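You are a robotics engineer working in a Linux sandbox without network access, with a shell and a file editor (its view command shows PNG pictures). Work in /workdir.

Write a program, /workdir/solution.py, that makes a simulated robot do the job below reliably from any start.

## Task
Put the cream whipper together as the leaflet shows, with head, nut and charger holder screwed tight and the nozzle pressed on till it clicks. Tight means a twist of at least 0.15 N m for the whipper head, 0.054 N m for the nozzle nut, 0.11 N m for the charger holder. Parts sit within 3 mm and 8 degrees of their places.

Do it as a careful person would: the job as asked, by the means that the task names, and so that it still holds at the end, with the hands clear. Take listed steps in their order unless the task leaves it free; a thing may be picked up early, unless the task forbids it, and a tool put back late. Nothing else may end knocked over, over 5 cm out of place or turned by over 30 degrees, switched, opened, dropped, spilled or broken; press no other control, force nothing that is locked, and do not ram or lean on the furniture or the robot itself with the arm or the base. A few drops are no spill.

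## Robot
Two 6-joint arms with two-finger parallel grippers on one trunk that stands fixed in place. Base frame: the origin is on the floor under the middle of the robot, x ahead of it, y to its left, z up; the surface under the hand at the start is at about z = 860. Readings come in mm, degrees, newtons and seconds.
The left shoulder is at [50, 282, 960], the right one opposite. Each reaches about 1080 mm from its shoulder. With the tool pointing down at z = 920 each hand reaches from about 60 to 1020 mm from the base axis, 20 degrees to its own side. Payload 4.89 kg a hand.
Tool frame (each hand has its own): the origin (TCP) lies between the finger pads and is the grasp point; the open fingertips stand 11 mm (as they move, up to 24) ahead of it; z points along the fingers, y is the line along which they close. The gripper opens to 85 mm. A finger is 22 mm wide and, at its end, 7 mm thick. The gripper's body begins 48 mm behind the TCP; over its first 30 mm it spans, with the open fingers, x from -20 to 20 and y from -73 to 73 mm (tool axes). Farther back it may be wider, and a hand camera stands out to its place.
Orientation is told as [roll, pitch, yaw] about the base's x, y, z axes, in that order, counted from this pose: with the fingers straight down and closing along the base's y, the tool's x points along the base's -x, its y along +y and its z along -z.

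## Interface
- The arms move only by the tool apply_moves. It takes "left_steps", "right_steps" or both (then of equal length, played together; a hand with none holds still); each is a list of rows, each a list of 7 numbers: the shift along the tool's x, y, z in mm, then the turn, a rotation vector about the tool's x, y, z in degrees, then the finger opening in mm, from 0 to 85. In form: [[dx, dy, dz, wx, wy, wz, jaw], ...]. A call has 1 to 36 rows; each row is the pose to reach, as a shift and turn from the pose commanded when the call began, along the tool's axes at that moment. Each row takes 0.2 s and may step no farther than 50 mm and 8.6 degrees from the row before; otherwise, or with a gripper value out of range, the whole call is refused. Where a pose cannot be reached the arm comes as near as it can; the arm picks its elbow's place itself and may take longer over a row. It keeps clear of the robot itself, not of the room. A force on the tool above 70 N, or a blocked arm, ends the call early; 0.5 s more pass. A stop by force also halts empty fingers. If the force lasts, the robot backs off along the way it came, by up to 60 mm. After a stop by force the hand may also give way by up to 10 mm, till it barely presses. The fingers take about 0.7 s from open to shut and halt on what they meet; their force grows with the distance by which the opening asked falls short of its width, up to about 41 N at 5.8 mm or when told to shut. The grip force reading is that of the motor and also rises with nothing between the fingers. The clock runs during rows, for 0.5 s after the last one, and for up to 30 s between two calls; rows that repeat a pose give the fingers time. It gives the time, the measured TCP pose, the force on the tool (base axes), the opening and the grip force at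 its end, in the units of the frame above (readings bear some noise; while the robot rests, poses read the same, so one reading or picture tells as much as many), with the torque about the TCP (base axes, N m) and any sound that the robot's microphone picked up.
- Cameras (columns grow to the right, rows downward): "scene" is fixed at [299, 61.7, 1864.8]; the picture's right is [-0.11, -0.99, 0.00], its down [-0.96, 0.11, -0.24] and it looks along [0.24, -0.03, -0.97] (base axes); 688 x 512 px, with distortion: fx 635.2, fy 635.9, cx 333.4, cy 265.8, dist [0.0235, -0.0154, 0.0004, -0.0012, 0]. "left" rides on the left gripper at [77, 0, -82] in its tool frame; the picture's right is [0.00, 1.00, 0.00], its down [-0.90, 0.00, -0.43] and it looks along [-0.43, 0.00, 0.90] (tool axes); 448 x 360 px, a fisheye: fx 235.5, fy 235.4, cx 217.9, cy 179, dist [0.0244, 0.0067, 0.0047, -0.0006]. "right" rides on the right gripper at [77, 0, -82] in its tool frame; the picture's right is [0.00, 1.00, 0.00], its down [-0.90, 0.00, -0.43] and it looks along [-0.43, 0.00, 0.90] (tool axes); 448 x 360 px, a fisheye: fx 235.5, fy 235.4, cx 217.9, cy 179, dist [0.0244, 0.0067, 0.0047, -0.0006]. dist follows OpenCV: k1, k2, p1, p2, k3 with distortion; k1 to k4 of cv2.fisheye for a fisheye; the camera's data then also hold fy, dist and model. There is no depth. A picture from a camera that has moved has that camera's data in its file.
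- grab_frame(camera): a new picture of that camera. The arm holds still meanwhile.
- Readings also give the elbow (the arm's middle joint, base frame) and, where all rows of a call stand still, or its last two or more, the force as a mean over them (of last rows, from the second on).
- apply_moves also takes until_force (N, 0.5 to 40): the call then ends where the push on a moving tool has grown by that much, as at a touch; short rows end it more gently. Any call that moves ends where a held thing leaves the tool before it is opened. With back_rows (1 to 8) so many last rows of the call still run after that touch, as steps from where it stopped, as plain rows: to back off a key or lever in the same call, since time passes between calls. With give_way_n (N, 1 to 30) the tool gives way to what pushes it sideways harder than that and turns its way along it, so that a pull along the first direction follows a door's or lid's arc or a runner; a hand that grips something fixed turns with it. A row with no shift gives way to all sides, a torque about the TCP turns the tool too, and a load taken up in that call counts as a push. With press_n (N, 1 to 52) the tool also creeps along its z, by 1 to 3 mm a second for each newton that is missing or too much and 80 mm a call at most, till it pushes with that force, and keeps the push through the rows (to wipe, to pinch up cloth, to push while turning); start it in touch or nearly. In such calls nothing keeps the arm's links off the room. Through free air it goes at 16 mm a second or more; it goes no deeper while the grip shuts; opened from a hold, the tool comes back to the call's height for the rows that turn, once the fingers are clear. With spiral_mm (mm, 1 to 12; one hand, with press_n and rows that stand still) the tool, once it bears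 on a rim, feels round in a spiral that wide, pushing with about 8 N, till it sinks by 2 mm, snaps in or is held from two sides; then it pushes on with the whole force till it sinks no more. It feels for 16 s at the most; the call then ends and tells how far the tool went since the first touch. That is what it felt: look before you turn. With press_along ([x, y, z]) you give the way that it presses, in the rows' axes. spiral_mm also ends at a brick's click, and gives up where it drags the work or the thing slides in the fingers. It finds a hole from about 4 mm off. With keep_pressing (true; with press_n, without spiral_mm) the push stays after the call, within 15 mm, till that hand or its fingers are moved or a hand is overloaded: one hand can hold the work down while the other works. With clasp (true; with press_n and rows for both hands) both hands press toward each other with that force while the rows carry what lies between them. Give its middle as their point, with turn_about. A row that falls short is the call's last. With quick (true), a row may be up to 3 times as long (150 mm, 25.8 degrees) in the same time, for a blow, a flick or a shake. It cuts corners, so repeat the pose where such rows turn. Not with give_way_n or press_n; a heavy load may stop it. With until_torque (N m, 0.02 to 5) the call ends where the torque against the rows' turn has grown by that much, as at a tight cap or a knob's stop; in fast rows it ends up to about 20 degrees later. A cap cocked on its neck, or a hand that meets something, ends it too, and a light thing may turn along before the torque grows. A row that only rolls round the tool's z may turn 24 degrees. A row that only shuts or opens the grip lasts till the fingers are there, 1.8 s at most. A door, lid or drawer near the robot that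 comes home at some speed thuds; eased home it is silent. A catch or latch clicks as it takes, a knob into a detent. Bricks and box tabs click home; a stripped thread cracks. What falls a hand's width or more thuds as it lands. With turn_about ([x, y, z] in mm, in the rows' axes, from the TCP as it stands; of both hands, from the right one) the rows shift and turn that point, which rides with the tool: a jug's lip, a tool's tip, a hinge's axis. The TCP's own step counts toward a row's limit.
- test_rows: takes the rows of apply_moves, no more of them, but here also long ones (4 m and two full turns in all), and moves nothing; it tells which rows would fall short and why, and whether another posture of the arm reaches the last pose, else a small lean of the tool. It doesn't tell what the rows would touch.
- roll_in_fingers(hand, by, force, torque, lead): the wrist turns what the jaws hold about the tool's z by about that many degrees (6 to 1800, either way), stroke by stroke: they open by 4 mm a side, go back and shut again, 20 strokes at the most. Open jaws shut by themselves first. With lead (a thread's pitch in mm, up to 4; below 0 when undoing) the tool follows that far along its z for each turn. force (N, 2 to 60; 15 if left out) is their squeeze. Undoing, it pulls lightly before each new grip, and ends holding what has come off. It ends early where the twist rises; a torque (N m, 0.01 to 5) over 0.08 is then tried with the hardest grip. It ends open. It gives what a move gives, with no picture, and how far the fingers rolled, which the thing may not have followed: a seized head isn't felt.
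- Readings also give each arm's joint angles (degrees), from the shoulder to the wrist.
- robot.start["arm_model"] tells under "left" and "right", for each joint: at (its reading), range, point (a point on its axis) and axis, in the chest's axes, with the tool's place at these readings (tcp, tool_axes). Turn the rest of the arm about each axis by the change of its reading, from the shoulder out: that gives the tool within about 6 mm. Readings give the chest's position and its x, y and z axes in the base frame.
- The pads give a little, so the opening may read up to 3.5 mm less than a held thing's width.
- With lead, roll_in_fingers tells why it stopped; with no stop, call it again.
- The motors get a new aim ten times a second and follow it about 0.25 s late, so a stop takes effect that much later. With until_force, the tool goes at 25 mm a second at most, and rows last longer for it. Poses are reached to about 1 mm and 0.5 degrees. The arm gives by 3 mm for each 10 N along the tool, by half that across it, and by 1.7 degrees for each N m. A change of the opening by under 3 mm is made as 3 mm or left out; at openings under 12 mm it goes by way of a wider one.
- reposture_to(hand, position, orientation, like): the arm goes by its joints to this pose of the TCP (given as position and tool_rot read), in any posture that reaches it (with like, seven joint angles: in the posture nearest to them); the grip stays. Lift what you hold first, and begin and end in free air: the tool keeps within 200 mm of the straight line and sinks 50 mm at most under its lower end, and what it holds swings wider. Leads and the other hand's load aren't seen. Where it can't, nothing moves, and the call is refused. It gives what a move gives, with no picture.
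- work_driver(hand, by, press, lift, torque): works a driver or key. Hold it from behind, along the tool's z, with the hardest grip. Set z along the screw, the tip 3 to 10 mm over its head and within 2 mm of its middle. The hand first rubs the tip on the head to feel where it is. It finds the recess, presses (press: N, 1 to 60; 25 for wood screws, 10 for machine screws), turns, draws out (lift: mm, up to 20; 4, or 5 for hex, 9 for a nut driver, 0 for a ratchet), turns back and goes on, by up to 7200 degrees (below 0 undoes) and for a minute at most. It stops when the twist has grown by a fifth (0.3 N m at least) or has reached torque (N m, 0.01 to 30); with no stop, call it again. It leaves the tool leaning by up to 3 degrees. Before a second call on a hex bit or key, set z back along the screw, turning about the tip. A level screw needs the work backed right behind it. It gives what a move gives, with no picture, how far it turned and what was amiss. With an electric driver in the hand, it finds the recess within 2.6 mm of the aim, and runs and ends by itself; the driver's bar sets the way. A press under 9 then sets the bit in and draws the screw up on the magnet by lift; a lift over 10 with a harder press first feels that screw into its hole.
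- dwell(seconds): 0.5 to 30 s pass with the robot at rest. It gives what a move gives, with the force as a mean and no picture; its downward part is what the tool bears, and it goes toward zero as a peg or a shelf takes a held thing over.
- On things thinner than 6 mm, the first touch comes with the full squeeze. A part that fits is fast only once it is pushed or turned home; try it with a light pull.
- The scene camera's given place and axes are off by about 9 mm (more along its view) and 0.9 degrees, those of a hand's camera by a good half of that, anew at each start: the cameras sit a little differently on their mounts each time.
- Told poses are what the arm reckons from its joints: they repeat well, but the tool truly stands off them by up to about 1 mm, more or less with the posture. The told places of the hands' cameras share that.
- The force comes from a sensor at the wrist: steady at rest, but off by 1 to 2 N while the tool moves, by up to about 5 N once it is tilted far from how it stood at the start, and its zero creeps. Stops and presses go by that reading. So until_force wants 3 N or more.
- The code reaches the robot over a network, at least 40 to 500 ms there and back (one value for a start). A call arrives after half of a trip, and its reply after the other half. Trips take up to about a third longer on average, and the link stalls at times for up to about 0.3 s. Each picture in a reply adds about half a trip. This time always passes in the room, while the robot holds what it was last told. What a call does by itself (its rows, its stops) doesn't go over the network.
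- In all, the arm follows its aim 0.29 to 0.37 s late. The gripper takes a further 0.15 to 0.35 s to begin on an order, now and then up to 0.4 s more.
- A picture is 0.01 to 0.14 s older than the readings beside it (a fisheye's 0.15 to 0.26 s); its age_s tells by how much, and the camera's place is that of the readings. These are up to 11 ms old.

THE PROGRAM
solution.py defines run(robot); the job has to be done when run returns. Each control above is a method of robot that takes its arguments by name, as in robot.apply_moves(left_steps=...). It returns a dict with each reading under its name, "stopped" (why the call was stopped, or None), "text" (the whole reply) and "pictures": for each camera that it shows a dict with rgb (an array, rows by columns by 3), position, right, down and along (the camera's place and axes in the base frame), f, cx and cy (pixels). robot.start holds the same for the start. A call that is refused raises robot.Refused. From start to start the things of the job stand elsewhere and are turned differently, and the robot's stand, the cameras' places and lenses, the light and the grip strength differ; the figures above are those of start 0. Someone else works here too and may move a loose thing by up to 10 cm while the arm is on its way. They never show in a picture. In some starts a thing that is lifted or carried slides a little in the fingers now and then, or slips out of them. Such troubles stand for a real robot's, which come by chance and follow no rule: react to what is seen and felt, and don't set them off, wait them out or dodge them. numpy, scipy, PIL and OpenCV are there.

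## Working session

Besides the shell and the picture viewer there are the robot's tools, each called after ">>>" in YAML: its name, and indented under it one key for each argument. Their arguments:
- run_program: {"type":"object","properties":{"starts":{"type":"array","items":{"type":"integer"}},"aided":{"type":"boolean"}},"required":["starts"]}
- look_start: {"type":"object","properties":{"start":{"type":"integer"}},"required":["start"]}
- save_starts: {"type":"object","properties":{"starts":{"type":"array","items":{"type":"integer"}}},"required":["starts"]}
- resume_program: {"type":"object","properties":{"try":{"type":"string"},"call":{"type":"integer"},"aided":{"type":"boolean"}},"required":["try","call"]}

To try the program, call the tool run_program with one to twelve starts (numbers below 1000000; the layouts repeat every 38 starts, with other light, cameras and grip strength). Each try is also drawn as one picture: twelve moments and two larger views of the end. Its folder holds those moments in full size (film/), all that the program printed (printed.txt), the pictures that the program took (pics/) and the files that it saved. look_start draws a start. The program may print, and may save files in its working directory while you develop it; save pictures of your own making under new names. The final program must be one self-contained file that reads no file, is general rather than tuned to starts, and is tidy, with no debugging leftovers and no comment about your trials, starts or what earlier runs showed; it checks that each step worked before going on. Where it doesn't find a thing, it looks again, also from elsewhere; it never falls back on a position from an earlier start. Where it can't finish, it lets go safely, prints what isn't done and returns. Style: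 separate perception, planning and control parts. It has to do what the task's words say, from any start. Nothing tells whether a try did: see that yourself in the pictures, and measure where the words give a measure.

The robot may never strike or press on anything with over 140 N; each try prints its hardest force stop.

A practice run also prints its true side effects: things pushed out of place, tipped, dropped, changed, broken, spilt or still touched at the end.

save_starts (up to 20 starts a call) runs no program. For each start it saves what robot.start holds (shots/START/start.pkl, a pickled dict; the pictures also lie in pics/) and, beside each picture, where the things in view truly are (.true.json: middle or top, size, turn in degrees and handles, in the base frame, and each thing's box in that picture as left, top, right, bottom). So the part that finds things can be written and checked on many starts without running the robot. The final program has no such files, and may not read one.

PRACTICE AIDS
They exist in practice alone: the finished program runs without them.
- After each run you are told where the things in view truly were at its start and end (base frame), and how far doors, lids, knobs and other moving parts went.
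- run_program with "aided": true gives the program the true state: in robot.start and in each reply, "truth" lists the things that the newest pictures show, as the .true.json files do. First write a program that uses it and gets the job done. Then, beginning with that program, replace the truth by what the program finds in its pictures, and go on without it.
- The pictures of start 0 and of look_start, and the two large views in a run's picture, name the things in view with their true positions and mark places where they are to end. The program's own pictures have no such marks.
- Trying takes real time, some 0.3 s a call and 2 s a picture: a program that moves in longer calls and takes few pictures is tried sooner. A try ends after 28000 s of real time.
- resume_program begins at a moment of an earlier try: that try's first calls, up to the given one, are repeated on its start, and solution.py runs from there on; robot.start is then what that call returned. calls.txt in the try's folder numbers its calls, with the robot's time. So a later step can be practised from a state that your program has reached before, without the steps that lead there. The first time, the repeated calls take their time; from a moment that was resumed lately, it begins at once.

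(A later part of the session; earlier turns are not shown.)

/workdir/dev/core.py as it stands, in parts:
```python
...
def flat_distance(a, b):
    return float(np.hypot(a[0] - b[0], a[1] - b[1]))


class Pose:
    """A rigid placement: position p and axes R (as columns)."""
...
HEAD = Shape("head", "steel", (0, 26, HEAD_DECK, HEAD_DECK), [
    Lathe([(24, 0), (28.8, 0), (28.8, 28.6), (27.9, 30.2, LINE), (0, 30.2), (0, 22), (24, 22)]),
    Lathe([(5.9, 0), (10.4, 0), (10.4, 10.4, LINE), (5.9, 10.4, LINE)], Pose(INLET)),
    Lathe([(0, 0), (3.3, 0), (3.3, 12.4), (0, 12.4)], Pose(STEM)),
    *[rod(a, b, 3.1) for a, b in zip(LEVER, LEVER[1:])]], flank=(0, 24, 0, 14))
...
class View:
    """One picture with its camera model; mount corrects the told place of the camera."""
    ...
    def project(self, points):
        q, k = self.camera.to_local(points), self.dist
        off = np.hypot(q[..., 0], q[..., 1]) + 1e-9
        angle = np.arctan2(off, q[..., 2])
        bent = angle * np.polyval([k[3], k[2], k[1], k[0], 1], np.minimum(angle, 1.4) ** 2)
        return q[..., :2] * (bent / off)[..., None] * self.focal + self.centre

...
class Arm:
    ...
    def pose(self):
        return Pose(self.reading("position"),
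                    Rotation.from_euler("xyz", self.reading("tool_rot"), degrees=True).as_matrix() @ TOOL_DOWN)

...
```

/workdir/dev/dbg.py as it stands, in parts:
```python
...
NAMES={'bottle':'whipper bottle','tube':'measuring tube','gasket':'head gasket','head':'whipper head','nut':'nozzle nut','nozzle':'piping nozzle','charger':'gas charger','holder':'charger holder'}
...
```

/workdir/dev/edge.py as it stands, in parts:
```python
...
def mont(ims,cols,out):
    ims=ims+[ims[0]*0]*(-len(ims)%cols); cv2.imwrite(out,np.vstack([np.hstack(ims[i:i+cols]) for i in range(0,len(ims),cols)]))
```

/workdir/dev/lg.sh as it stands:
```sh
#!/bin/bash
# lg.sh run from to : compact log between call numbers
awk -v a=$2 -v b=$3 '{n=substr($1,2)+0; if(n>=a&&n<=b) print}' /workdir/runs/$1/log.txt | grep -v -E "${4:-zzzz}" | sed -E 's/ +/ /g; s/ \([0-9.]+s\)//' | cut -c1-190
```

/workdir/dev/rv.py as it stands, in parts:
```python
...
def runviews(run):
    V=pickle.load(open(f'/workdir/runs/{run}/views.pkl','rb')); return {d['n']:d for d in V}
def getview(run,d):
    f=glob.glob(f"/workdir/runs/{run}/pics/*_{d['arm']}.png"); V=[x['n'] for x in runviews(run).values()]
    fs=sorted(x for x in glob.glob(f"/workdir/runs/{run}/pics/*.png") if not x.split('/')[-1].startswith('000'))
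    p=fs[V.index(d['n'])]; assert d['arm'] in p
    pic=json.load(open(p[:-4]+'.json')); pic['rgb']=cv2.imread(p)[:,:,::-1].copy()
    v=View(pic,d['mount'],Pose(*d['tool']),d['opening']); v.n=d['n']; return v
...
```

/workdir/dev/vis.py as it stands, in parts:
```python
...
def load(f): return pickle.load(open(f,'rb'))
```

>>> run_program:
  starts: [124,125,126,127,128,129,130,131,132,133,152,153]
  aided: true

```text
start 124: the program ran to its end; ended at 1273 s after 525 calls; force stops 0; side effects: none; picture: runs/039_start124/film.png
truly, at the start (base frame, mm): whipper bottle middle [641.0, -40.0, 939.0], turned 162.0 degrees; measuring tube middle [611.0, -168.0, 898.0], turned 72.0 degrees; head gasket middle [562.0, 246.0, 892.0], turned -92.0 degrees; gas charger middle [508.0, 147.0, 904.0], turned -121.0 degrees; whipper head middle [677.0, 74.0, 894.0], turned 134.0 degrees; nozzle nut middle [535.0, -179.0, 881.0], turned -148.0 degrees; piping nozzle middle [666.0, -250.0, 880.0], turned 81.0 degrees; charger holder middle [486.0, 32.0, 886.0], turned 44.0 degrees; dairy board middle [604.0, 24.0, 875.0], turned -92.0 degrees
truly, at the end (base frame, mm): whipper bottle middle [643.0, -40.0, 939.0], turned 158.0 degrees; whipper head middle [637.0, -34.0, 1019.0], turned 49.0 degrees; nozzle nut middle [632.0, -52.0, 1040.0], turned -46.0 degrees; piping nozzle middle [632.0, -52.0, 1062.0], turned 149.0 degrees; charger holder middle [652.0, -29.0, 1065.0], turned 3.0 degrees; raclette cheese slice middle [551.0, 608.0, 868.0]
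tube: the tube is no longer where it was
The whipper is put together.
END 525 1273.2 holder

start 125: the program ran to its end; ended at 1136 s after 480 calls; force stops 0; side effects: none; picture: runs/039_start125/film.png
truly, at the start (base frame, mm): whipper bottle middle [429.0, 54.0, 939.0], turned -159.0 degrees; measuring tube middle [380.0, 145.0, 898.0], turned 174.0 degrees; head gasket middle [410.0, 334.0, 892.0], turned -89.0 degrees; gas charger middle [464.0, -114.0, 904.0], turned -114.0 degrees; whipper head middle [506.0, 330.0, 894.0], turned -16.0 degrees; nozzle nut middle [486.0, -158.0, 881.0], turned 109.0 degrees; piping nozzle middle [380.0, -148.0, 880.0], turned -179.0 degrees; charger holder middle [340.0, -76.0, 885.0], turned -150.0 degrees; juice glass middle [649.0, 387.0, 903.0], turned 91.0 degrees; juice glass middle [648.0, 487.0, 903.0], turned 91.0 degrees; raclette cheese slice middle [452.0, 714.0, 868.0]; orange half middle [764.0, 394.0, 892.0], turned 91.0 degrees; dairy board middle [464.0, 114.0, 875.0], turned -89.0 degrees; orange half middle [763.0, 479.0, 892.0], turned 91.0 degrees; cheese plate middle [414.0, 714.0, 864.0], turned 91.0 degrees; raclette pan middle [560.0, 687.0, 871.0], turned 1.0 degrees
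truly, at the end (base frame, mm): whipper bottle middle [429.0, 55.0, 939.0], turned -177.0 degrees; gas charger middle [414.0, 56.0, 1059.0], turned -147.0 degrees; whipper head middle [428.0, 47.0, 1019.0], turned 174.0 degrees; nozzle nut middle [445.0, 53.0, 1040.0], turned -131.0 degrees; piping nozzle middle [445.0, 53.0, 1062.0], turned -33.0 degrees; charger holder middle [415.0, 56.0, 1065.0], turned -78.0 degrees; raclette cheese slice middle [376.0, 713.0, 868.0]; cheese plate middle [414.0, 714.0, 864.0], turned 91.0 degrees; juice glass middle [648.0, 487.0, 903.0], turned 91.0 degrees; raclette cheese slice middle [452.0, 714.0, 868.0]; juice glass middle [649.0, 387.0, 903.0], turned 91.0 degrees
The whipper is put together.
END 480 1135.4 holder

start 126: the program ran to its end; ended at 1230 s after 487 calls; force stops 0; side effects: none; picture: runs/039_start126/film.png
truly, at the start (base frame, mm): whipper bottle middle [448.0, 20.0, 939.0], turned 178.0 degrees; measuring tube middle [508.0, 162.0, 898.0], turned 121.0 degrees; head gasket middle [430.0, 148.0, 892.0], turned -94.0 degrees; gas charger middle [367.0, -18.0, 904.0], turned 176.0 degrees; whipper head middle [563.0, 34.0, 894.0], turned 17.0 degrees; nozzle nut middle [316.0, -333.0, 881.0], turned -97.0 degrees; piping nozzle middle [438.0, -179.0, 880.0], turned 146.0 degrees; charger holder middle [518.0, -244.0, 886.0], turned 128.0 degrees; dairy board middle [466.0, -75.0, 875.0], turned -94.0 degrees; juice glass middle [676.0, 200.0, 903.0], turned 87.0 degrees; juice glass middle [682.0, 300.0, 903.0], turned 87.0 degrees; leaflet middle [713.0, -73.0, 993.0], turned -93.0 degrees
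truly, at the end (base frame, mm): whipper bottle middle [449.0, 19.0, 939.0], turned 176.0 degrees; whipper head middle [451.0, 11.0, 1019.0], turned -168.0 degrees; nozzle nut middle [466.0, 23.0, 1040.0], turned -50.0 degrees; piping nozzle middle [466.0, 23.0, 1062.0], turned 14.0 degrees; charger holder middle [436.0, 16.0, 1065.0], turned 32.0 degrees; raclette cheese slice middle [427.0, 544.0, 868.0]; cheese plate middle [465.0, 542.0, 864.0], turned 87.0 degrees; raclette cheese slice middle [503.0, 540.0, 868.0]; raclette pan middle [609.0, 505.0, 871.0], turned -3.0 degrees; walnut middle [638.0, -453.0, 880.0], turned 109.0 degrees; walnut middle [637.0, -414.0, 880.0], turned 93.0 degrees
truly, parts that move: linen drawer slides from 0 (shut) to 361 (open) mm: 0 at the start, 0 to 0 on the way, 0 at the end
holder: the holder did not sit right
The whipper is put together.
END 487 1229.4 holder

start 127: the program ran to its end; ended at 1078 s after 449 calls; force stops 0; side effects: none; picture: runs/039_start127/film.png
truly, at the start (base frame, mm): whipper bottle middle [548.0, 16.0, 939.0], turned -41.0 degrees; measuring tube middle [407.0, 169.0, 898.0], turned 56.0 degrees; head gasket middle [465.0, 296.0, 892.0], turned -93.0 degrees; gas charger middle [470.0, -190.0, 904.0], turned 4.0 degrees; whipper head middle [580.0, 254.0, 894.0], turned 178.0 degrees; nozzle nut middle [406.0, 98.0, 881.0], turned -93.0 degrees; piping nozzle middle [522.0, -82.0, 880.0], turned 127.0 degrees; charger holder middle [428.0, 1.0, 886.0], turned -117.0 degrees; dairy board middle [505.0, 74.0, 875.0], turned -93.0 degrees; juice glass middle [718.0, 321.0, 903.0], turned 87.0 degrees; juice glass middle [723.0, 420.0, 903.0], turned 87.0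 degrees; leaflet middle [755.0, 48.0, 993.0], turned -93.0 degrees; walnut middle [680.0, -254.0, 879.0], turned 140.0 degrees; walnut middle [681.0, -293.0, 880.0], turned 94.0 degrees; walnut middle [731.0, -252.0, 880.0], turned 119.0 degrees; walnut middle [682.0, -332.0, 880.0], turned 109.0 degrees
truly, at the end (base frame, mm): whipper bottle middle [549.0, 14.0, 939.0], turned -47.0 degrees; gas charger middle [470.0, -190.0, 904.0], turned 4.0 degrees; whipper head middle [543.0, 19.0, 1019.0], turned 54.0 degrees; nozzle nut middle [442.0, 161.0, 884.0], turned 21.0 degrees; piping nozzle middle [523.0, -81.0, 880.0], turned 41.0 degrees; charger holder middle [426.0, -2.0, 886.0], turned -114.0 degrees; raclette cheese slice middle [468.0, 664.0, 868.0]; cheese plate middle [506.0, 662.0, 864.0], turned 87.0 degrees; raclette cheese slice middle [544.0, 660.0, 868.0]
truly, parts that move: fondue warmer heat dial turns from 0 (shut) to 90 (open) degrees: 0 at the start, 0 to 0 on the way, 0 at the end
nut: the nut is no longer where it was
nut: the nut is not on the whipper
nut: no hand gets at the nut
nut: the nut is not on the whipper
nut: the nut is no longer where it was
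nut: the nut is not on the whipper
nut: the nut is not under the fingers
nut: the nut is not on the whipper
nut: no hand gets at the nut
nut: the nut is not on the whipper
nut: the nut is no longer where it was
nut: the nut is not on the whipper
Stopped: the nut could not be fitted. Not fitted: nut, nozzle, charger, holder.
END 449 1078.2 head

start 128: the program ran to its end; ended at 1098 s after 486 calls; force stops 0; side effects: none; picture: runs/039_start128/film.png
truly, at the start (base frame, mm): whipper bottle middle [581.0, -101.0, 939.0], turned -77.0 degrees; measuring tube middle [456.0, -140.0, 898.0], turned -118.0 degrees; head gasket middle [528.0, 148.0, 892.0], turned -97.0 degrees; gas charger middle [546.0, 52.0, 904.0], turned -54.0 degrees; whipper head middle [648.0, 116.0, 894.0], turned 45.0 degrees; nozzle nut middle [436.0, 39.0, 881.0], turned -66.0 degrees; piping nozzle middle [473.0, -21.0, 880.0], turned 53.0 degrees; charger holder middle [532.0, -248.0, 886.0], turned -138.0 degrees; dairy board middle [552.0, -76.0, 875.0], turned -97.0 degrees
truly, at the end (base frame, mm): whipper bottle middle [582.0, -100.0, 939.0], turned -79.0 degrees; gas charger middle [596.0, -99.0, 1059.0], turned -85.0 degrees; whipper head middle [581.0, -91.0, 1019.0], turned 4.0 degrees; nozzle nut middle [565.0, -101.0, 1040.0], turned 117.0 degrees; piping nozzle middle [565.0, -101.0, 1062.0], turned 88.0 degrees; charger holder middle [596.0, -98.0, 1065.0], turned 11.0 degrees; raclette cheese slice middle [547.0, 520.0, 868.0]; cheese plate middle [585.0, 515.0, 864.0], turned 83.0 degrees; raclette cheese slice middle [622.0, 511.0, 868.0]
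The whipper is put together.
END 486 1097.6 holder

start 129: the program ran to its end; ended at 1344 s after 545 calls; force stops 0; side effects: none; picture: runs/039_start129/film.png
truly, at the start (base frame, mm): whipper bottle middle [399.0, -164.0, 939.0], turned 100.0 degrees; measuring tube middle [327.0, 26.0, 898.0], turned 1.0 degrees; head gasket middle [382.0, 148.0, 892.0], turned -88.0 degrees; gas charger middle [525.0, 30.0, 904.0], turned -129.0 degrees; whipper head middle [511.0, 114.0, 894.0], turned -97.0 degrees; nozzle nut middle [456.0, -242.0, 881.0], turned -121.0 degrees; piping nozzle middle [551.0, -283.0, 880.0], turned 124.0 degrees; charger holder middle [531.0, -156.0, 886.0], turned 114.0 degrees; walnut middle [637.0, -367.0, 879.0], turned 146.0 degrees; walnut middle [641.0, -406.0, 880.0], turned 99.0 degrees; walnut middle [687.0, -360.0, 880.0], turned 124.0 degrees; walnut middle [646.0, -445.0, 880.0], turned 115.0 degrees; walnut middle [678.0, -405.0, 879.0], turned 135.0 degrees; leaflet middle [683.0, -59.0, 993.0], turned -88.0 degrees; dairy board middle [442.0, -70.0, 875.0], turned -88.0 degrees; nut tray middle [686.0, -400.0, 875.0], turned 92.0 degrees
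truly, at the end (base frame, mm): whipper bottle middle [403.0, -164.0, 939.0], turned 94.0 degrees; whipper head middle [394.0, -165.0, 1019.0], turned 92.0 degrees; nozzle nut middle [403.0, -181.0, 1040.0], turned 120.0 degrees; piping nozzle middle [403.0, -181.0, 1062.0], turned 118.0 degrees; charger holder middle [402.0, -150.0, 1065.0], turned -105.0 degrees; cheese plate middle [376.0, 528.0, 864.0], turned 92.0 degrees; raclette cheese slice middle [414.0, 530.0, 868.0]; raclette pan middle [523.0, 506.0, 871.0], turned 2.0 degrees; juice glass middle [616.0, 308.0, 903.0], turned 92.0 degrees; raclette pan middle [621.0, 510.0, 871.0], turned 2.0 degrees
truly, parts that move: fondue warmer heat dial turns from 0 (shut) to 90 (open) degrees: 0 at the start, 0 to 0 on the way, 0 at the end
tube: the tube is no longer where it was
The whipper is put together.
END 545 1343.6 holder

start 130: the program ran to its end; ended at 1177 s after 502 calls; force stops 0; side effects: none; picture: runs/039_start130/film.png
truly, at the start (base frame, mm): whipper bottle middle [586.0, -121.0, 939.0], turned 50.0 degrees; measuring tube middle [562.0, -207.0, 898.0], turned 167.0 degrees; head gasket middle [505.0, 151.0, 892.0], turned -85.0 degrees; gas charger middle [694.0, -216.0, 904.0], turned 83.0 degrees; whipper head middle [626.0, 165.0, 894.0], turned -112.0 degrees; nozzle nut middle [683.0, -309.0, 881.0], turned -55.0 degrees; piping nozzle middle [472.0, -350.0, 880.0], turned -24.0 degrees; charger holder middle [488.0, -209.0, 886.0], turned 109.0 degrees; dairy board middle [572.0, -65.0, 875.0], turned -85.0 degrees
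truly, at the end (base frame, mm): whipper bottle middle [586.0, -121.0, 939.0], turned 36.0 degrees; gas charger middle [597.0, -113.0, 1059.0], turned 103.0 degrees; whipper head middle [581.0, -114.0, 1019.0], turned 34.0 degrees; nozzle nut middle [572.0, -130.0, 1040.0], turned -126.0 degrees; piping nozzle middle [572.0, -130.0, 1062.0], turned -17.0 degrees; charger holder middle [597.0, -113.0, 1065.0], turned 25.0 degrees; raclette cheese slice middle [449.0, 549.0, 868.0]; cheese plate middle [487.0, 552.0, 864.0], turned 95.0 degrees; raclette cheese slice middle [525.0, 555.0, 868.0]
truly, parts that move: linen drawer slides from 0 (shut) to 361 (open) mm: 0 at the start, 0 to 0 on the way, 0 at the end; fondue fork drawer slides from 0 (shut) to 361 (open) mm: 0 at the start, 0 to 0 on the way, 0 at the end
The whipper is put together.
END 502 1177.2 holder

start 131: the program ran to its end; ended at 1098 s after 504 calls; force stops 0; side effects: none; picture: runs/039_start131/film.png
truly, at the start (base frame, mm): whipper bottle middle [401.0, 169.0, 939.0], turned 169.0 degrees; measuring tube middle [320.0, 82.0, 898.0], turned 48.0 degrees; head gasket middle [369.0, 332.0, 892.0], turned -86.0 degrees; gas charger middle [329.0, 154.0, 904.0], turned -174.0 degrees; whipper head middle [502.0, 303.0, 894.0], turned -135.0 degrees; nozzle nut middle [320.0, 6.0, 881.0], turned -64.0 degrees; piping nozzle middle [445.0, -133.0, 880.0], turned -8.0 degrees; charger holder middle [521.0, 41.0, 886.0], turned 21.0 degrees; juice glass middle [602.0, 484.0, 903.0], turned 94.0 degrees; juice glass middle [610.0, 384.0, 903.0], turned 94.0 degrees; orange half middle [718.0, 483.0, 892.0], turned 94.0 degrees; orange half middle [711.0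, 568.0, 892.0], turned 94.0 degrees; orange half middle [724.0, 398.0, 892.0], turned 94.0 degrees; breakfast board middle [719.0, 471.0, 867.0], turned 94.0 degrees; raclette pan middle [601.0, 686.0, 871.0], turned 4.0 degrees; raclette pan middle [503.0, 678.0, 871.0], turned 4.0 degrees
truly, at the end (base frame, mm): whipper bottle middle [401.0, 171.0, 939.0], turned 166.0 degrees; whipper head middle [398.0, 178.0, 1019.0], turned 26.0 degrees; nozzle nut middle [386.0, 163.0, 1040.0], turned -44.0 degrees; piping nozzle middle [386.0, 163.0, 1062.0], turned 69.0 degrees; charger holder middle [414.0, 177.0, 1065.0], turned 56.0 degrees; juice glass middle [602.0, 484.0, 903.0], turned 94.0 degrees; juice glass middle [610.0, 384.0, 903.0], turned 94.0 degrees
head: the head has slipped out
The whipper is put together.
END 504 1098.1 holder

start 132: the program ran to its end; ended at 1115 s after 499 calls; force stops 0; side effects: none; picture: runs/039_start132/film.png
truly, at the start (base frame, mm): whipper bottle middle [385.0, 31.0, 939.0], turned 40.0 degrees; measuring tube middle [391.0, 151.0, 898.0], turned 78.0 degrees; head gasket middle [427.0, 215.0, 892.0], turned -101.0 degrees; gas charger middle [500.0, -85.0, 904.0], turned -165.0 degrees; whipper head middle [511.0, 218.0, 894.0], turned -104.0 degrees; nozzle nut middle [473.0, -246.0, 881.0], turned 11.0 degrees; piping nozzle middle [393.0, -133.0, 880.0], turned 26.0 degrees; charger holder middle [310.0, -69.0, 886.0], turned 33.0 degrees; juice glass middle [697.0, 326.0, 903.0], turned 79.0 degrees; juice glass middle [678.0, 228.0, 903.0], turned 79.0 degrees; dairy board middle [434.0, -10.0, 875.0], turned -101.0 degrees; raclette cheese slice middle [553.0, 589.0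, 868.0]; raclette pan middle [654.0, 540.0, 871.0], turned -11.0 degrees; cheese plate middle [516.0, 596.0, 864.0], turned 79.0 degrees; raclette cheese slice middle [479.0, 604.0, 868.0]; orange half middle [808.0, 294.0, 892.0], turned 79.0 degrees
truly, at the end (base frame, mm): whipper bottle middle [386.0, 32.0, 939.0], turned 34.0 degrees; gas charger middle [394.0, 44.0, 1059.0], turned -136.0 degrees; whipper head middle [380.0, 37.0, 1019.0], turned 55.0 degrees; nozzle nut middle [376.0, 18.0, 1040.0], turned 130.0 degrees; piping nozzle middle [376.0, 18.0, 1062.0], turned -34.0 degrees; charger holder middle [394.0, 43.0, 1065.0], turned 43.0 degrees; walnut middle [549.0, -413.0, 880.0], turned 101.0 degrees; raclette cheese slice middle [479.0, 604.0, 868.0]; hazelnut cup middle [525.0, -602.0, 898.0], turned -131.0 degrees; walnut middle [554.0, -374.0, 880.0], turned 85.0 degrees; walnut middle [581.0, -419.0, 879.0], turned 95.0 degrees; walnut middle [558.0, -335.0, 879.0], turned 132.0 degrees; cheese plate middle [516.0, 596.0, 864.0], turned 79.0 degrees; walnut middle [589.0, -382.0, 879.0], turned 122.0 degrees; raclette cheese slice middle [553.0, 589.0, 868.0]; nut tray middle [598.0, -378.0, 875.0], turned 79.0 degrees
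truly, parts that move: fondue fork drawer slides from 0 (shut) to 361 (open) mm: 0 at the start, 0 to 0 on the way, 0 at the end
The whipper is put together.
END 499 1114.7 holder

start 133: the program ran to its end; ended at 1226 s after 522 calls; force stops 0; side effects: none; picture: runs/039_start133/film.png
truly, at the start (base frame, mm): whipper bottle middle [412.0, 90.0, 939.0], turned -24.0 degrees; measuring tube middle [482.0, 356.0, 898.0], turned 111.0 degrees; head gasket middle [383.0, 290.0, 892.0], turned -79.0 degrees; gas charger middle [335.0, 170.0, 904.0], turned 73.0 degrees; whipper head middle [570.0, 47.0, 894.0], turned 167.0 degrees; nozzle nut middle [457.0, -107.0, 881.0], turned -65.0 degrees; piping nozzle middle [416.0, -106.0, 880.0], turned -100.0 degrees; charger holder middle [557.0, 131.0, 886.0], turned 76.0 degrees; dairy board middle [476.0, 84.0, 875.0], turned -79.0 degrees; leaflet middle [713.0, 132.0, 993.0], turned -79.0 degrees; juice glass middle [609.0, 386.0, 903.0], turned 101.0 degrees; walnut middle [715.0, -179.0, 879.0], turned 155.0 degrees; juice glass middle [589.0, 484.0, 903.0], turned 101.0 degrees; walnut middle [725.0, -217.0, 880.0], turned 108.0 degrees; walnut middle [764.0, -164.0, 880.0], turned 133.0 degrees; walnut middle [761.0, -210.0, 879.0], turned 144.0 degrees
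truly, at the end (base frame, mm): whipper bottle middle [417.0, 94.0, 939.0], turned -32.0 degrees; whipper head middle [411.0, 100.0, 1019.0], turned 50.0 degrees; nozzle nut middle [406.0, 81.0, 1040.0], turned 112.0 degrees; piping nozzle middle [406.0, 81.0, 1062.0], turned 38.0 degrees; charger holder middle [426.0, 105.0, 1065.0], turned -90.0 degrees; raclette cheese slice middle [281.0, 657.0, 868.0]; cheese plate middle [318.0, 664.0, 864.0], turned 101.0 degrees; raclette cheese slice middle [355.0, 672.0, 868.0]; juice glass middle [589.0, 484.0, 903.0], turned 101.0 degrees; juice glass middle [609.0, 386.0, 903.0], turned 101.0 degrees; raclette pan middle [467.0, 665.0, 871.0], turned 11.0 degrees
nut: the nut is no longer where it was
The whipper is put together.
END 522 1226.2 holder

start 152: the program ran to its end; ended at 1180 s after 517 calls; force stops 0; side effects: none; picture: runs/039_start152/film.png
truly, at the start (base frame, mm): whipper bottle middle [648.0, -42.0, 939.0], turned -42.0 degrees; measuring tube middle [496.0, -57.0, 898.0], turned -6.0 degrees; head gasket middle [586.0, 216.0, 892.0], turned -101.0 degrees; gas charger middle [545.0, -138.0, 904.0], turned -82.0 degrees; whipper head middle [635.0, 119.0, 894.0], turned 113.0 degrees; nozzle nut middle [454.0, -238.0, 881.0], turned 27.0 degrees; piping nozzle middle [469.0, -198.0, 880.0], turned 129.0 degrees; charger holder middle [636.0, -244.0, 886.0], turned -3.0 degrees; dairy board middle [594.0, -9.0, 875.0], turned -101.0 degrees
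truly, at the end (base frame, mm): whipper bottle middle [650.0, -41.0, 939.0], turned -46.0 degrees; gas charger middle [663.0, -39.0, 1059.0], turned -97.0 degrees; whipper head middle [648.0, -33.0, 1019.0], turned 10.0 degrees; nozzle nut middle [633.0, -44.0, 1040.0], turned -152.0 degrees; piping nozzle middle [633.0, -44.0, 1062.0], turned -74.0 degrees; charger holder middle [663.0, -39.0, 1065.0], turned 78.0 degrees
The whipper is put together.
END 517 1180.2 holder

start 153: the program ran to its end; ended at 1239 s after 558 calls; force stops 0; side effects: none; picture: runs/039_start153/film.png
truly, at the start (base frame, mm): whipper bottle middle [510.0, -42.0, 939.0], turned 153.0 degrees; measuring tube middle [409.0, -238.0, 898.0], turned -52.0 degrees; head gasket middle [406.0, 120.0, 892.0], turned -92.0 degrees; gas charger middle [360.0, -294.0, 904.0], turned 168.0 degrees; whipper head middle [525.0, -163.0, 894.0], turned -88.0 degrees; nozzle nut middle [409.0, -316.0, 881.0], turned -16.0 degrees; piping nozzle middle [321.0, -26.0, 880.0], turned 61.0 degrees; charger holder middle [545.0, -315.0, 886.0], turned 40.0 degrees; juice glass middle [648.0, 161.0, 903.0], turned 88.0 degrees; juice glass middle [651.0, 261.0, 903.0], turned 88.0 degrees; orange half middle [763.0, 162.0, 892.0], turned 88.0 degrees; orange half middle [766.0, 247.0, 892.0], turned 88.0 degrees; breakfast board middle [765.0, 235.0, 867.0], turned 88.0 degrees; orange half middle [769.0, 332.0, 892.0], turned 88.0 degrees; dairy board middle [448.0, -102.0, 875.0], turned -92.0 degrees; raclette pan middle [575.0, 465.0, 871.0], turned -2.0 degrees
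truly, at the end (base frame, mm): whipper bottle middle [509.0, -43.0, 939.0], turned 145.0 degrees; gas charger middle [507.0, -29.0, 1059.0], turned 83.0 degrees; whipper head middle [501.0, -44.0, 1019.0], turned 101.0 degrees; nozzle nut middle [513.0, -59.0, 1040.0], turned -52.0 degrees; piping nozzle middle [513.0, -60.0, 1062.0], turned 85.0 degrees; charger holder middle [507.0, -29.0, 1065.0], turned 49.0 degrees; raclette cheese slice middle [392.0, 501.0, 868.0]; cheese plate middle [430.0, 499.0, 864.0], turned 88.0 degrees; raclette cheese slice middle [468.0, 498.0, 868.0]; raclette pan middle [575.0, 465.0, 871.0], turned -2.0 degrees; walnut middle [620.0, -453.0, 880.0], turned 95.0 degrees; walnut middle [618.0, -414.0, 879.0], turned 141.0 degrees; walnut middle [622.0, -492.0, 880.0], turned 110.0 degrees
truly, parts that move: fondue warmer heat dial turns from 0 (shut) to 90 (open) degrees: 0 at the start, 0 to 0 on the way, 0 at the end
charger: the charger has slipped out
charger: the charger has slipped out
The whipper is put together.
END 558 1239.0 holder
```

```bash
cd /workdir; dev/lg.sh 039_start127 28 450 | grep -E "(recognise|search|track).* nut|TRUTH nozzle nut|!! in handle" | cut -c1-140; dev/lg.sh 039_start133 150 300 | grep -E "(recognise|search|track).* nut|TRUTH nozzle nut|!! in handle" | cut -c1-140
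```

```text
[29 61] search 12 0.26 nut [399.6 492.5 872. ] yaw0 tilt0.0 | true d[ -6.4 394.5] z[872.0, 891.0] tilt90
[43 120] TRUTH nozzle nut [406.0, 98.0, 881.0] -> [409.0, 98.0, 881.0] tilt 90
[166 410] search 6 0.41 nut [386.9 491.1 881.3] az-1 | true d[-10.8 392.9] z[868.0, 893.0] tilt90
[174 439] recognise [170, 172, 174] 0.10 nut [398.8 487.9 872. ] yaw0 tilt0.0 | true d[-11.2 389.9] z[868.0, 893.0] tilt90
[174 439] recognise [170, 172, 174] 0.16 nut [399.9 511.8 881.3] az-94 | true d[-11. 401.6] z[868.0, 893.0] tilt90
[174 439] !! in handle the nut is no longer where it was
[188 463] search 6 0.33 nut [408.9 102.7 872. ] yaw0 tilt0.0 | true d[-1.1 4.7] z[868.0, 893.0] tilt90
[212 518] search 6 0.34 nut [676.3 242.8 869.3] az-110 | true d[262.1 133.3] z[868.0, 893.0] tilt90
[212 518] !! in handle no hand gets at the nut
[227 549] search 6 0.43 nut [387.4 498.8 881.3] az-2 | true d[-10.3 400.3] z[868.0, 893.0] tilt90
[252 608] search 6 0.38 nut [398. 490.5 872. ] yaw0 tilt0.0 | true d[-12. 392.5] z[868.0, 893.0] tilt90
[262 642] recognise [260, 262] 0.11 nut [395.3 498.4 872. ] yaw0 tilt0.0 | true d[-14.7 400.4] z[868.0, 893.0] tilt90
[262 642] recognise [260, 262] 0.15 nut [406.1 500. 881.3] az176 | true d[-16.1 402.8] z[868.0, 893.0] tilt90
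[262 642] !! in handle the nut is no longer where it was
[276 665] search 6 0.34 nut [410.2 110.3 881.3] az-96 | true d[-1. 0.1] z[868.0, 893.0] tilt90
[300 719] search 6 0.42 nut [409.7 110.3 881.3] az-96 | true d[-1.5 0.1] z[868.0, 893.0] tilt90
[308 750] recognise [304, 306, 308] 0.26 nut [409.4 101.4 872. ] yaw0 tilt0.0 | true d[-0.6 3.4] z[868.0, 893.0] tilt90
[308 750] recognise [304, 306, 308] 0.41 nut [410.5 109.5 881.3] az-95 | true d[-0.6 -0.7] z[868.0, 893.0] tilt90
[311 756] track [311] 0.46 nut [409.9 109.1 881.3] az-95 | true d[-1.1 -1.1] z[868.0, 893.0] tilt90
[329 800] recognise [327, 329] 0.41 nut [441.4 160.6 872. ] yaw0 tilt0.0 | true d[-0.6 -0.4] z[872.0, 897.0] tilt0
[329 800] recognise [327, 329] 0.21 nut [447.6 165.9 881.3] az-131 | true d[-2.4 -4.4] z[872.0, 897.0] tilt0
[332 808] track [332] 0.14 nut [436.6 167.1 872. ] yaw0 tilt0.0 | true d[-5.4 6.1] z[872.0, 897.0] tilt0
[332 808] !! in handle the nut is not under the fingers
[346 831] search 6 0.31 nut [666.6 74. 869.3] az101 | true d[222.2 -75. ] z[872.0, 897.0] tilt0
[371 889] search 6 0.40 nut [676.2 246. 869.3] az-108 | true d[230.3 73.4] z[872.0, 897.0] tilt0
[371 889] !! in handle no hand gets at the nut
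[388 924] search 6 0.40 nut [387.5 491.3 881.3] az5 | true d[-42.3 331.5] z[872.0, 897.0] tilt0
[413 983] search 6 0.36 nut [398.5 492.2 872. ] yaw0 tilt0.0 | true d[-43.5 331.2] z[872.0, 897.0] tilt0
[423 1018] recognise [421, 423] 0.11 nut [398.7 498.6 872. ] yaw0 tilt0.0 | true d[-43.3 337.6] z[872.0, 897.0] tilt0
[423 1018] recognise [421, 423] 0.15 nut [405.4 500. 881.3] az171 | true d[-48.7 340.8] z[872.0, 897.0] tilt0
[423 1018] !! in handle the nut is no longer where it was
[437 1040] search 6 0.31 nut [399.8 490.6 872. ] yaw0 tilt0.0 | true d[-42.2 329.6] z[872.0, 897.0] tilt0
[160 387] TRUTH nozzle nut [454.0, -109.0, 881.0] -> [466.0, -185.0, 881.0] tilt 90
[165 396] recognise [161, 163, 165] 0.00 nut [ 446.6 -115.2 872. ] yaw0 tilt0.0 | true d[-19.4 69.8] z[868.0, 893.0] tilt90
[165 396] recognise [161, 163, 165] 0.02 nut [465.1 -95.3 881.3] az-169 | true d[-12.9 87.4] z[868.0, 893.0] tilt90
[165 396] !! in handle the nut is no longer where it was
[180 419] search 6 0.69 nut [ 464.6 -180. 872. ] yaw0 tilt0.0 | true d[-1.4 5. ] z[868.0, 893.0] tilt90
[188 441] recognise [186, 188] 0.38 nut [ 463. -180.4 872. ] yaw0 tilt0.0 | true d[-3. 4.6] z[868.0, 893.0] tilt90
[188 441] recognise [186, 188] 0.45 nut [ 463.5 -172.4 881.3] az-81 | true d[-0.6 0.5] z[868.0, 893.0] tilt90
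[191 449] track [191] 0.52 nut [ 462.5 -172.4 881.3] az-75 | true d[-0.5 0.8] z[868.0, 893.0] tilt90
[208 488] recognise [206, 208] 0.59 nut [ 493.8 -164.4 872. ] yaw0 tilt0.0 | true d[-0.2 -0.4] z[872.0, 897.0] tilt0
[208 488] recognise [206, 208] 0.37 nut [ 492.5 -155.9 881.3] az-71 | true d[ 2.5 -3.5] z[872.0, 897.0] tilt0
[211 495] track [211] 0.57 nut [ 493.5 -163.6 872. ] yaw0 tilt0.0 | true d[-0.5 0.4] z[872.0, 897.0] tilt0
```

```bash
cd /workdir && cat > /tmp/a.py <<'E'
exec(open('/workdir/dev/rv.py').read())
run='039_start127'; V=runviews(run); ns=[n for n in V if 326<n<347]; print(ns)
vs=[getview(run,V[n]) for n in ns[:6]]
cv2.imwrite('/tmp/m.png',np.vstack([np.hstack([v.rgb for v in vs[:3]]),np.hstack([v.rgb for v in vs[3:]]),np.hstack([cv2.cvtColor((v.colours['steel']*255).astype(np.uint8),cv2.COLOR_GRAY2RGB) for v in vs[2:5]])])[:,:,::-1])
E
python3 /tmp/a.py
```

```text
[327, 329, 332, 335, 337, 339, 342, 344, 346]
```

View /tmp/m.png

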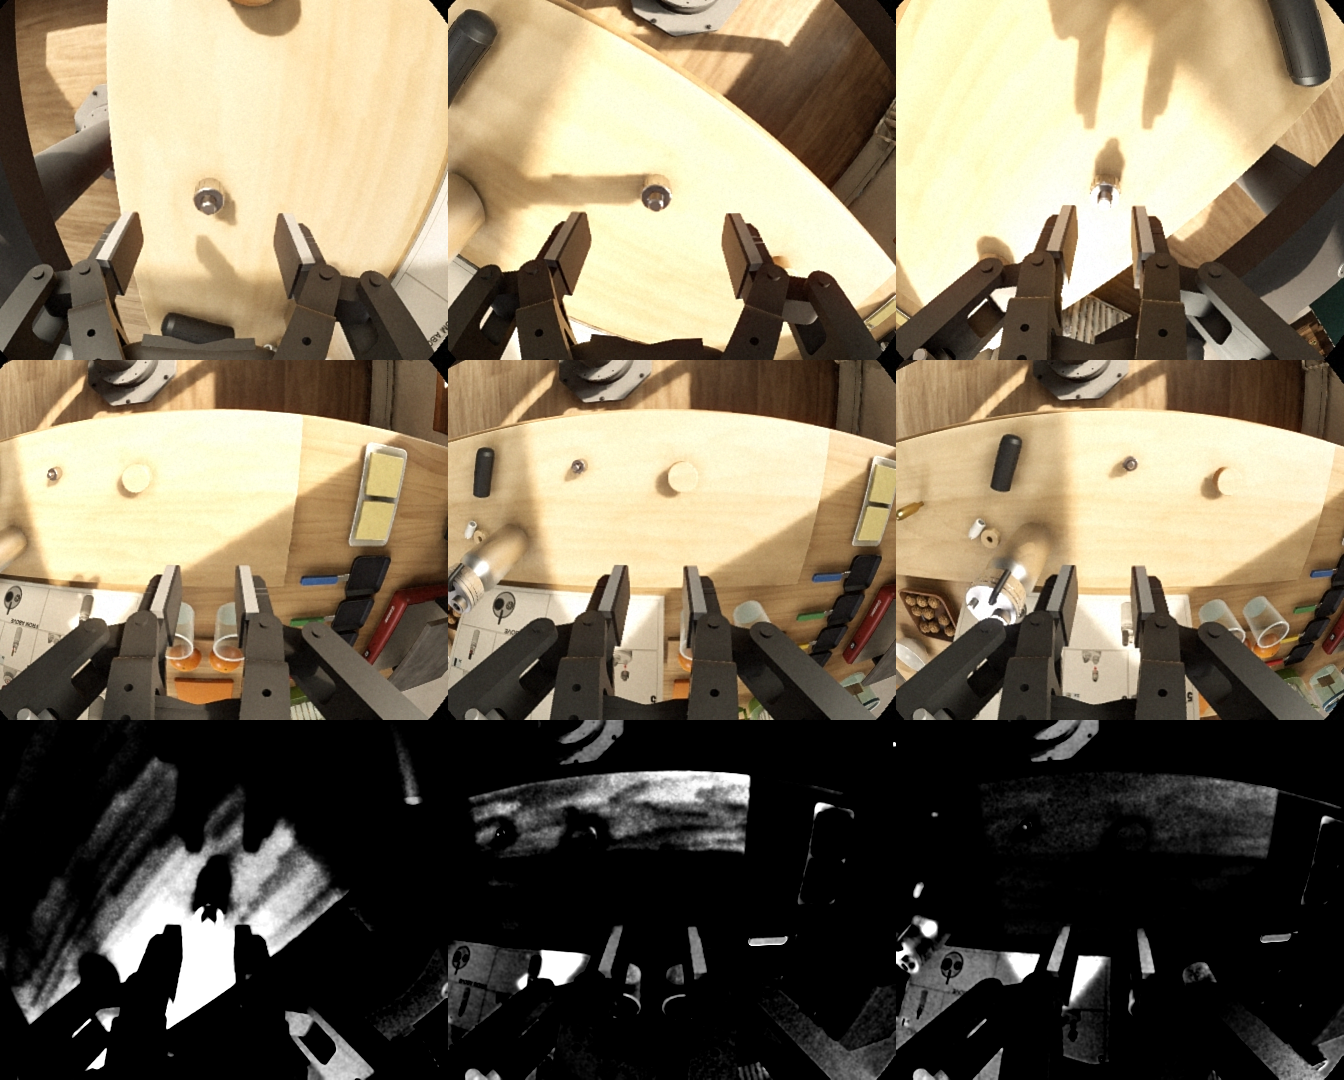

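```bash
cd /workdir && cat > dev/mkbench.py <<'E'
# caches surveys / close-ups / hover views of the runs -> dev/bench/<run>.pkl
exec(open('/workdir/dev/rv.py').read())
import re,os
os.makedirs('/workdir/dev/bench',exist_ok=True); done={int(f.split('start')[1][:-4]) for f in glob.glob('/workdir/dev/bench/*.pkl')}
for path in sorted(glob.glob('/workdir/runs/0*/views.pkl'),reverse=True):
    run=path.split('/')[-2]; st=int(run.split('start')[1])
    if int(run[:3])<33 or st in done: continue
    V=runviews(run); fs=sorted(x for x in glob.glob(f"/workdir/runs/{run}/pics/*.png") if not x.split('/')[-1].startswith('000'))
    if len(fs)!=len(V): continue
    log=open(f'/workdir/runs/{run}/log.txt').read(); ms=[np.array(x.split(),float) for x in re.findall(r'adjust_mount \[(.*?)\]',log)]
    if len(ms)<2 or not list(V.values())[-1]['truth']: continue
    done.add(st); mounts=dict(left=ms[0],right=ms[1])
    for p,d in zip(fs,V.values()):
        d['pic']=json.load(open(p[:-4]+'.json')); d['pic']['png']=open(p,'rb').read(); d['mount']=mounts[d['arm']]
    surveys=[[d['n'] for d in V.values() if d['n']<=n][-k:] for n,k in sorted({(int(a),int(b)) for a,b in re.findall(r'\[(\d+) \d+\] find_whipper (\d+) ',log)})]
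    close=sorted({(tuple(eval(a)),b) for a,b in re.findall(r'recognise (\[[\d, ]+\]) [-\d.]+ (\w+)',log)})
    hover=[((int(a),),b) for a,b in re.findall(r'track \[(\d+)\] [-\d.]+ (\w+)',log) if not V[int(a)]['load']]
    whip=[(tuple(eval(a)),b) for a,b in re.findall(r'find_whipper (\[[\d, ]+\]) [-\d.]+ (\w+)',log)]
    gauges=[(tuple(eval(a)),b) for a,b in re.findall(r'gauge (\[[\d, ]+\]) [-\d.]+ (\w+)',log)]
    pickle.dump(dict(run=run,V=V,surveys=surveys,close=close,hover=hover,whip=whip,gauges=gauges),open(f'/workdir/dev/bench/{run}.pkl','wb')); print(run,len(surveys),len(close),end='; ')
E
python3 dev/mkbench.py; du -sh dev/bench
cat > dev/bl.py <<'E'
exec(open('/workdir/dev/rv.py').read())
cv2.setNumThreads(1)
def benches(pat='*'): return sorted(glob.glob(f'/workdir/dev/bench/{pat}.pkl'))
def bload(f): return pickle.load(open(f if '/' in f else benches('*start'+f)[-1],'rb'))
def bview(d):
    pic=dict(d['pic'],rgb=cv2.imdecode(np.frombuffer(d['pic']['png'],np.uint8),1)[:,:,::-1].copy()); v=View(pic,d['mount'],Pose(*d['tool']),d['opening']); v.n=d['n']; return v
def terr(t,T): return flat_distance(t.middle+(t.pose.R[:,1]*8 if t.shape is HEAD else 0),T[NAMES[t.shape.name]]['centre'])
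E
cat > /tmp/a.py <<'E'
exec(open('/workdir/dev/bl.py').read())
ims=[]
for f in benches():
    B=bload(f); ds=[B['V'][n] for n in B['surveys'][0][:6]]; T=ds[-1]['truth']; row=[]
    for name in('nut','nozzle'):
        c=np.array(T[NAMES[name]]['centre']); v=bview(min(ds,key=lambda d:flat_distance(d['tool'][0],c))); u=v.project(c)
        im=cv2.getRectSubPix(v.rgb,(48,48),tuple(map(float,u))); row.append(cv2.resize(im,(96,96),interpolation=cv2.INTER_CUBIC))
    im=np.ascontiguousarray(np.hstack(row)[:,:,::-1]); cv2.putText(im,B['run'].split('start')[1],(2,12),0,0.45,(255,0,0),1); ims.append(im)
mont(ims,7,'/tmp/m.png')
E
python3 /tmp/a.py
```

```text
039_start153 3 13; 039_start152 1 11; 039_start133 2 12; 039_start132 1 11; 039_start131 2 11; 039_start130 1 11; 039_start129 2 13; 039_start128 1 10; 039_start127 13 8; 039_start126 1 10; 039_start125 1 11; 039_start124 2 12; 038_start88 8 20; 038_start49 4 14; 038_start123 2 12; 038_start122 12 5; 038_start121 2 12; 038_start120 1 11; 038_start119 7 22; 038_start118 1 10; 038_start117 2 10; 038_start116 1 11; 038_start115 1 11; 038_start114 1 11; 036_start86 5 19; 036_start83 6 21; 036_start82 4 14; 036_start80 6 9; 036_start77 6 8; 036_start76 7 11; 036_start54 5 6; 036_start51 10 16; 035_start78 6 21; 034_start57 7 19; 034_start56 3 13; 034_start55 2 11; 034_start53 1 11; 034_start50 3 13; 034_start41 1 10; 033_start52 2 12; 033_start47 5 17; 033_start46 1 11; 033_start43 1 11; 033_start39 2 14; 1.1G	dev/bench
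```

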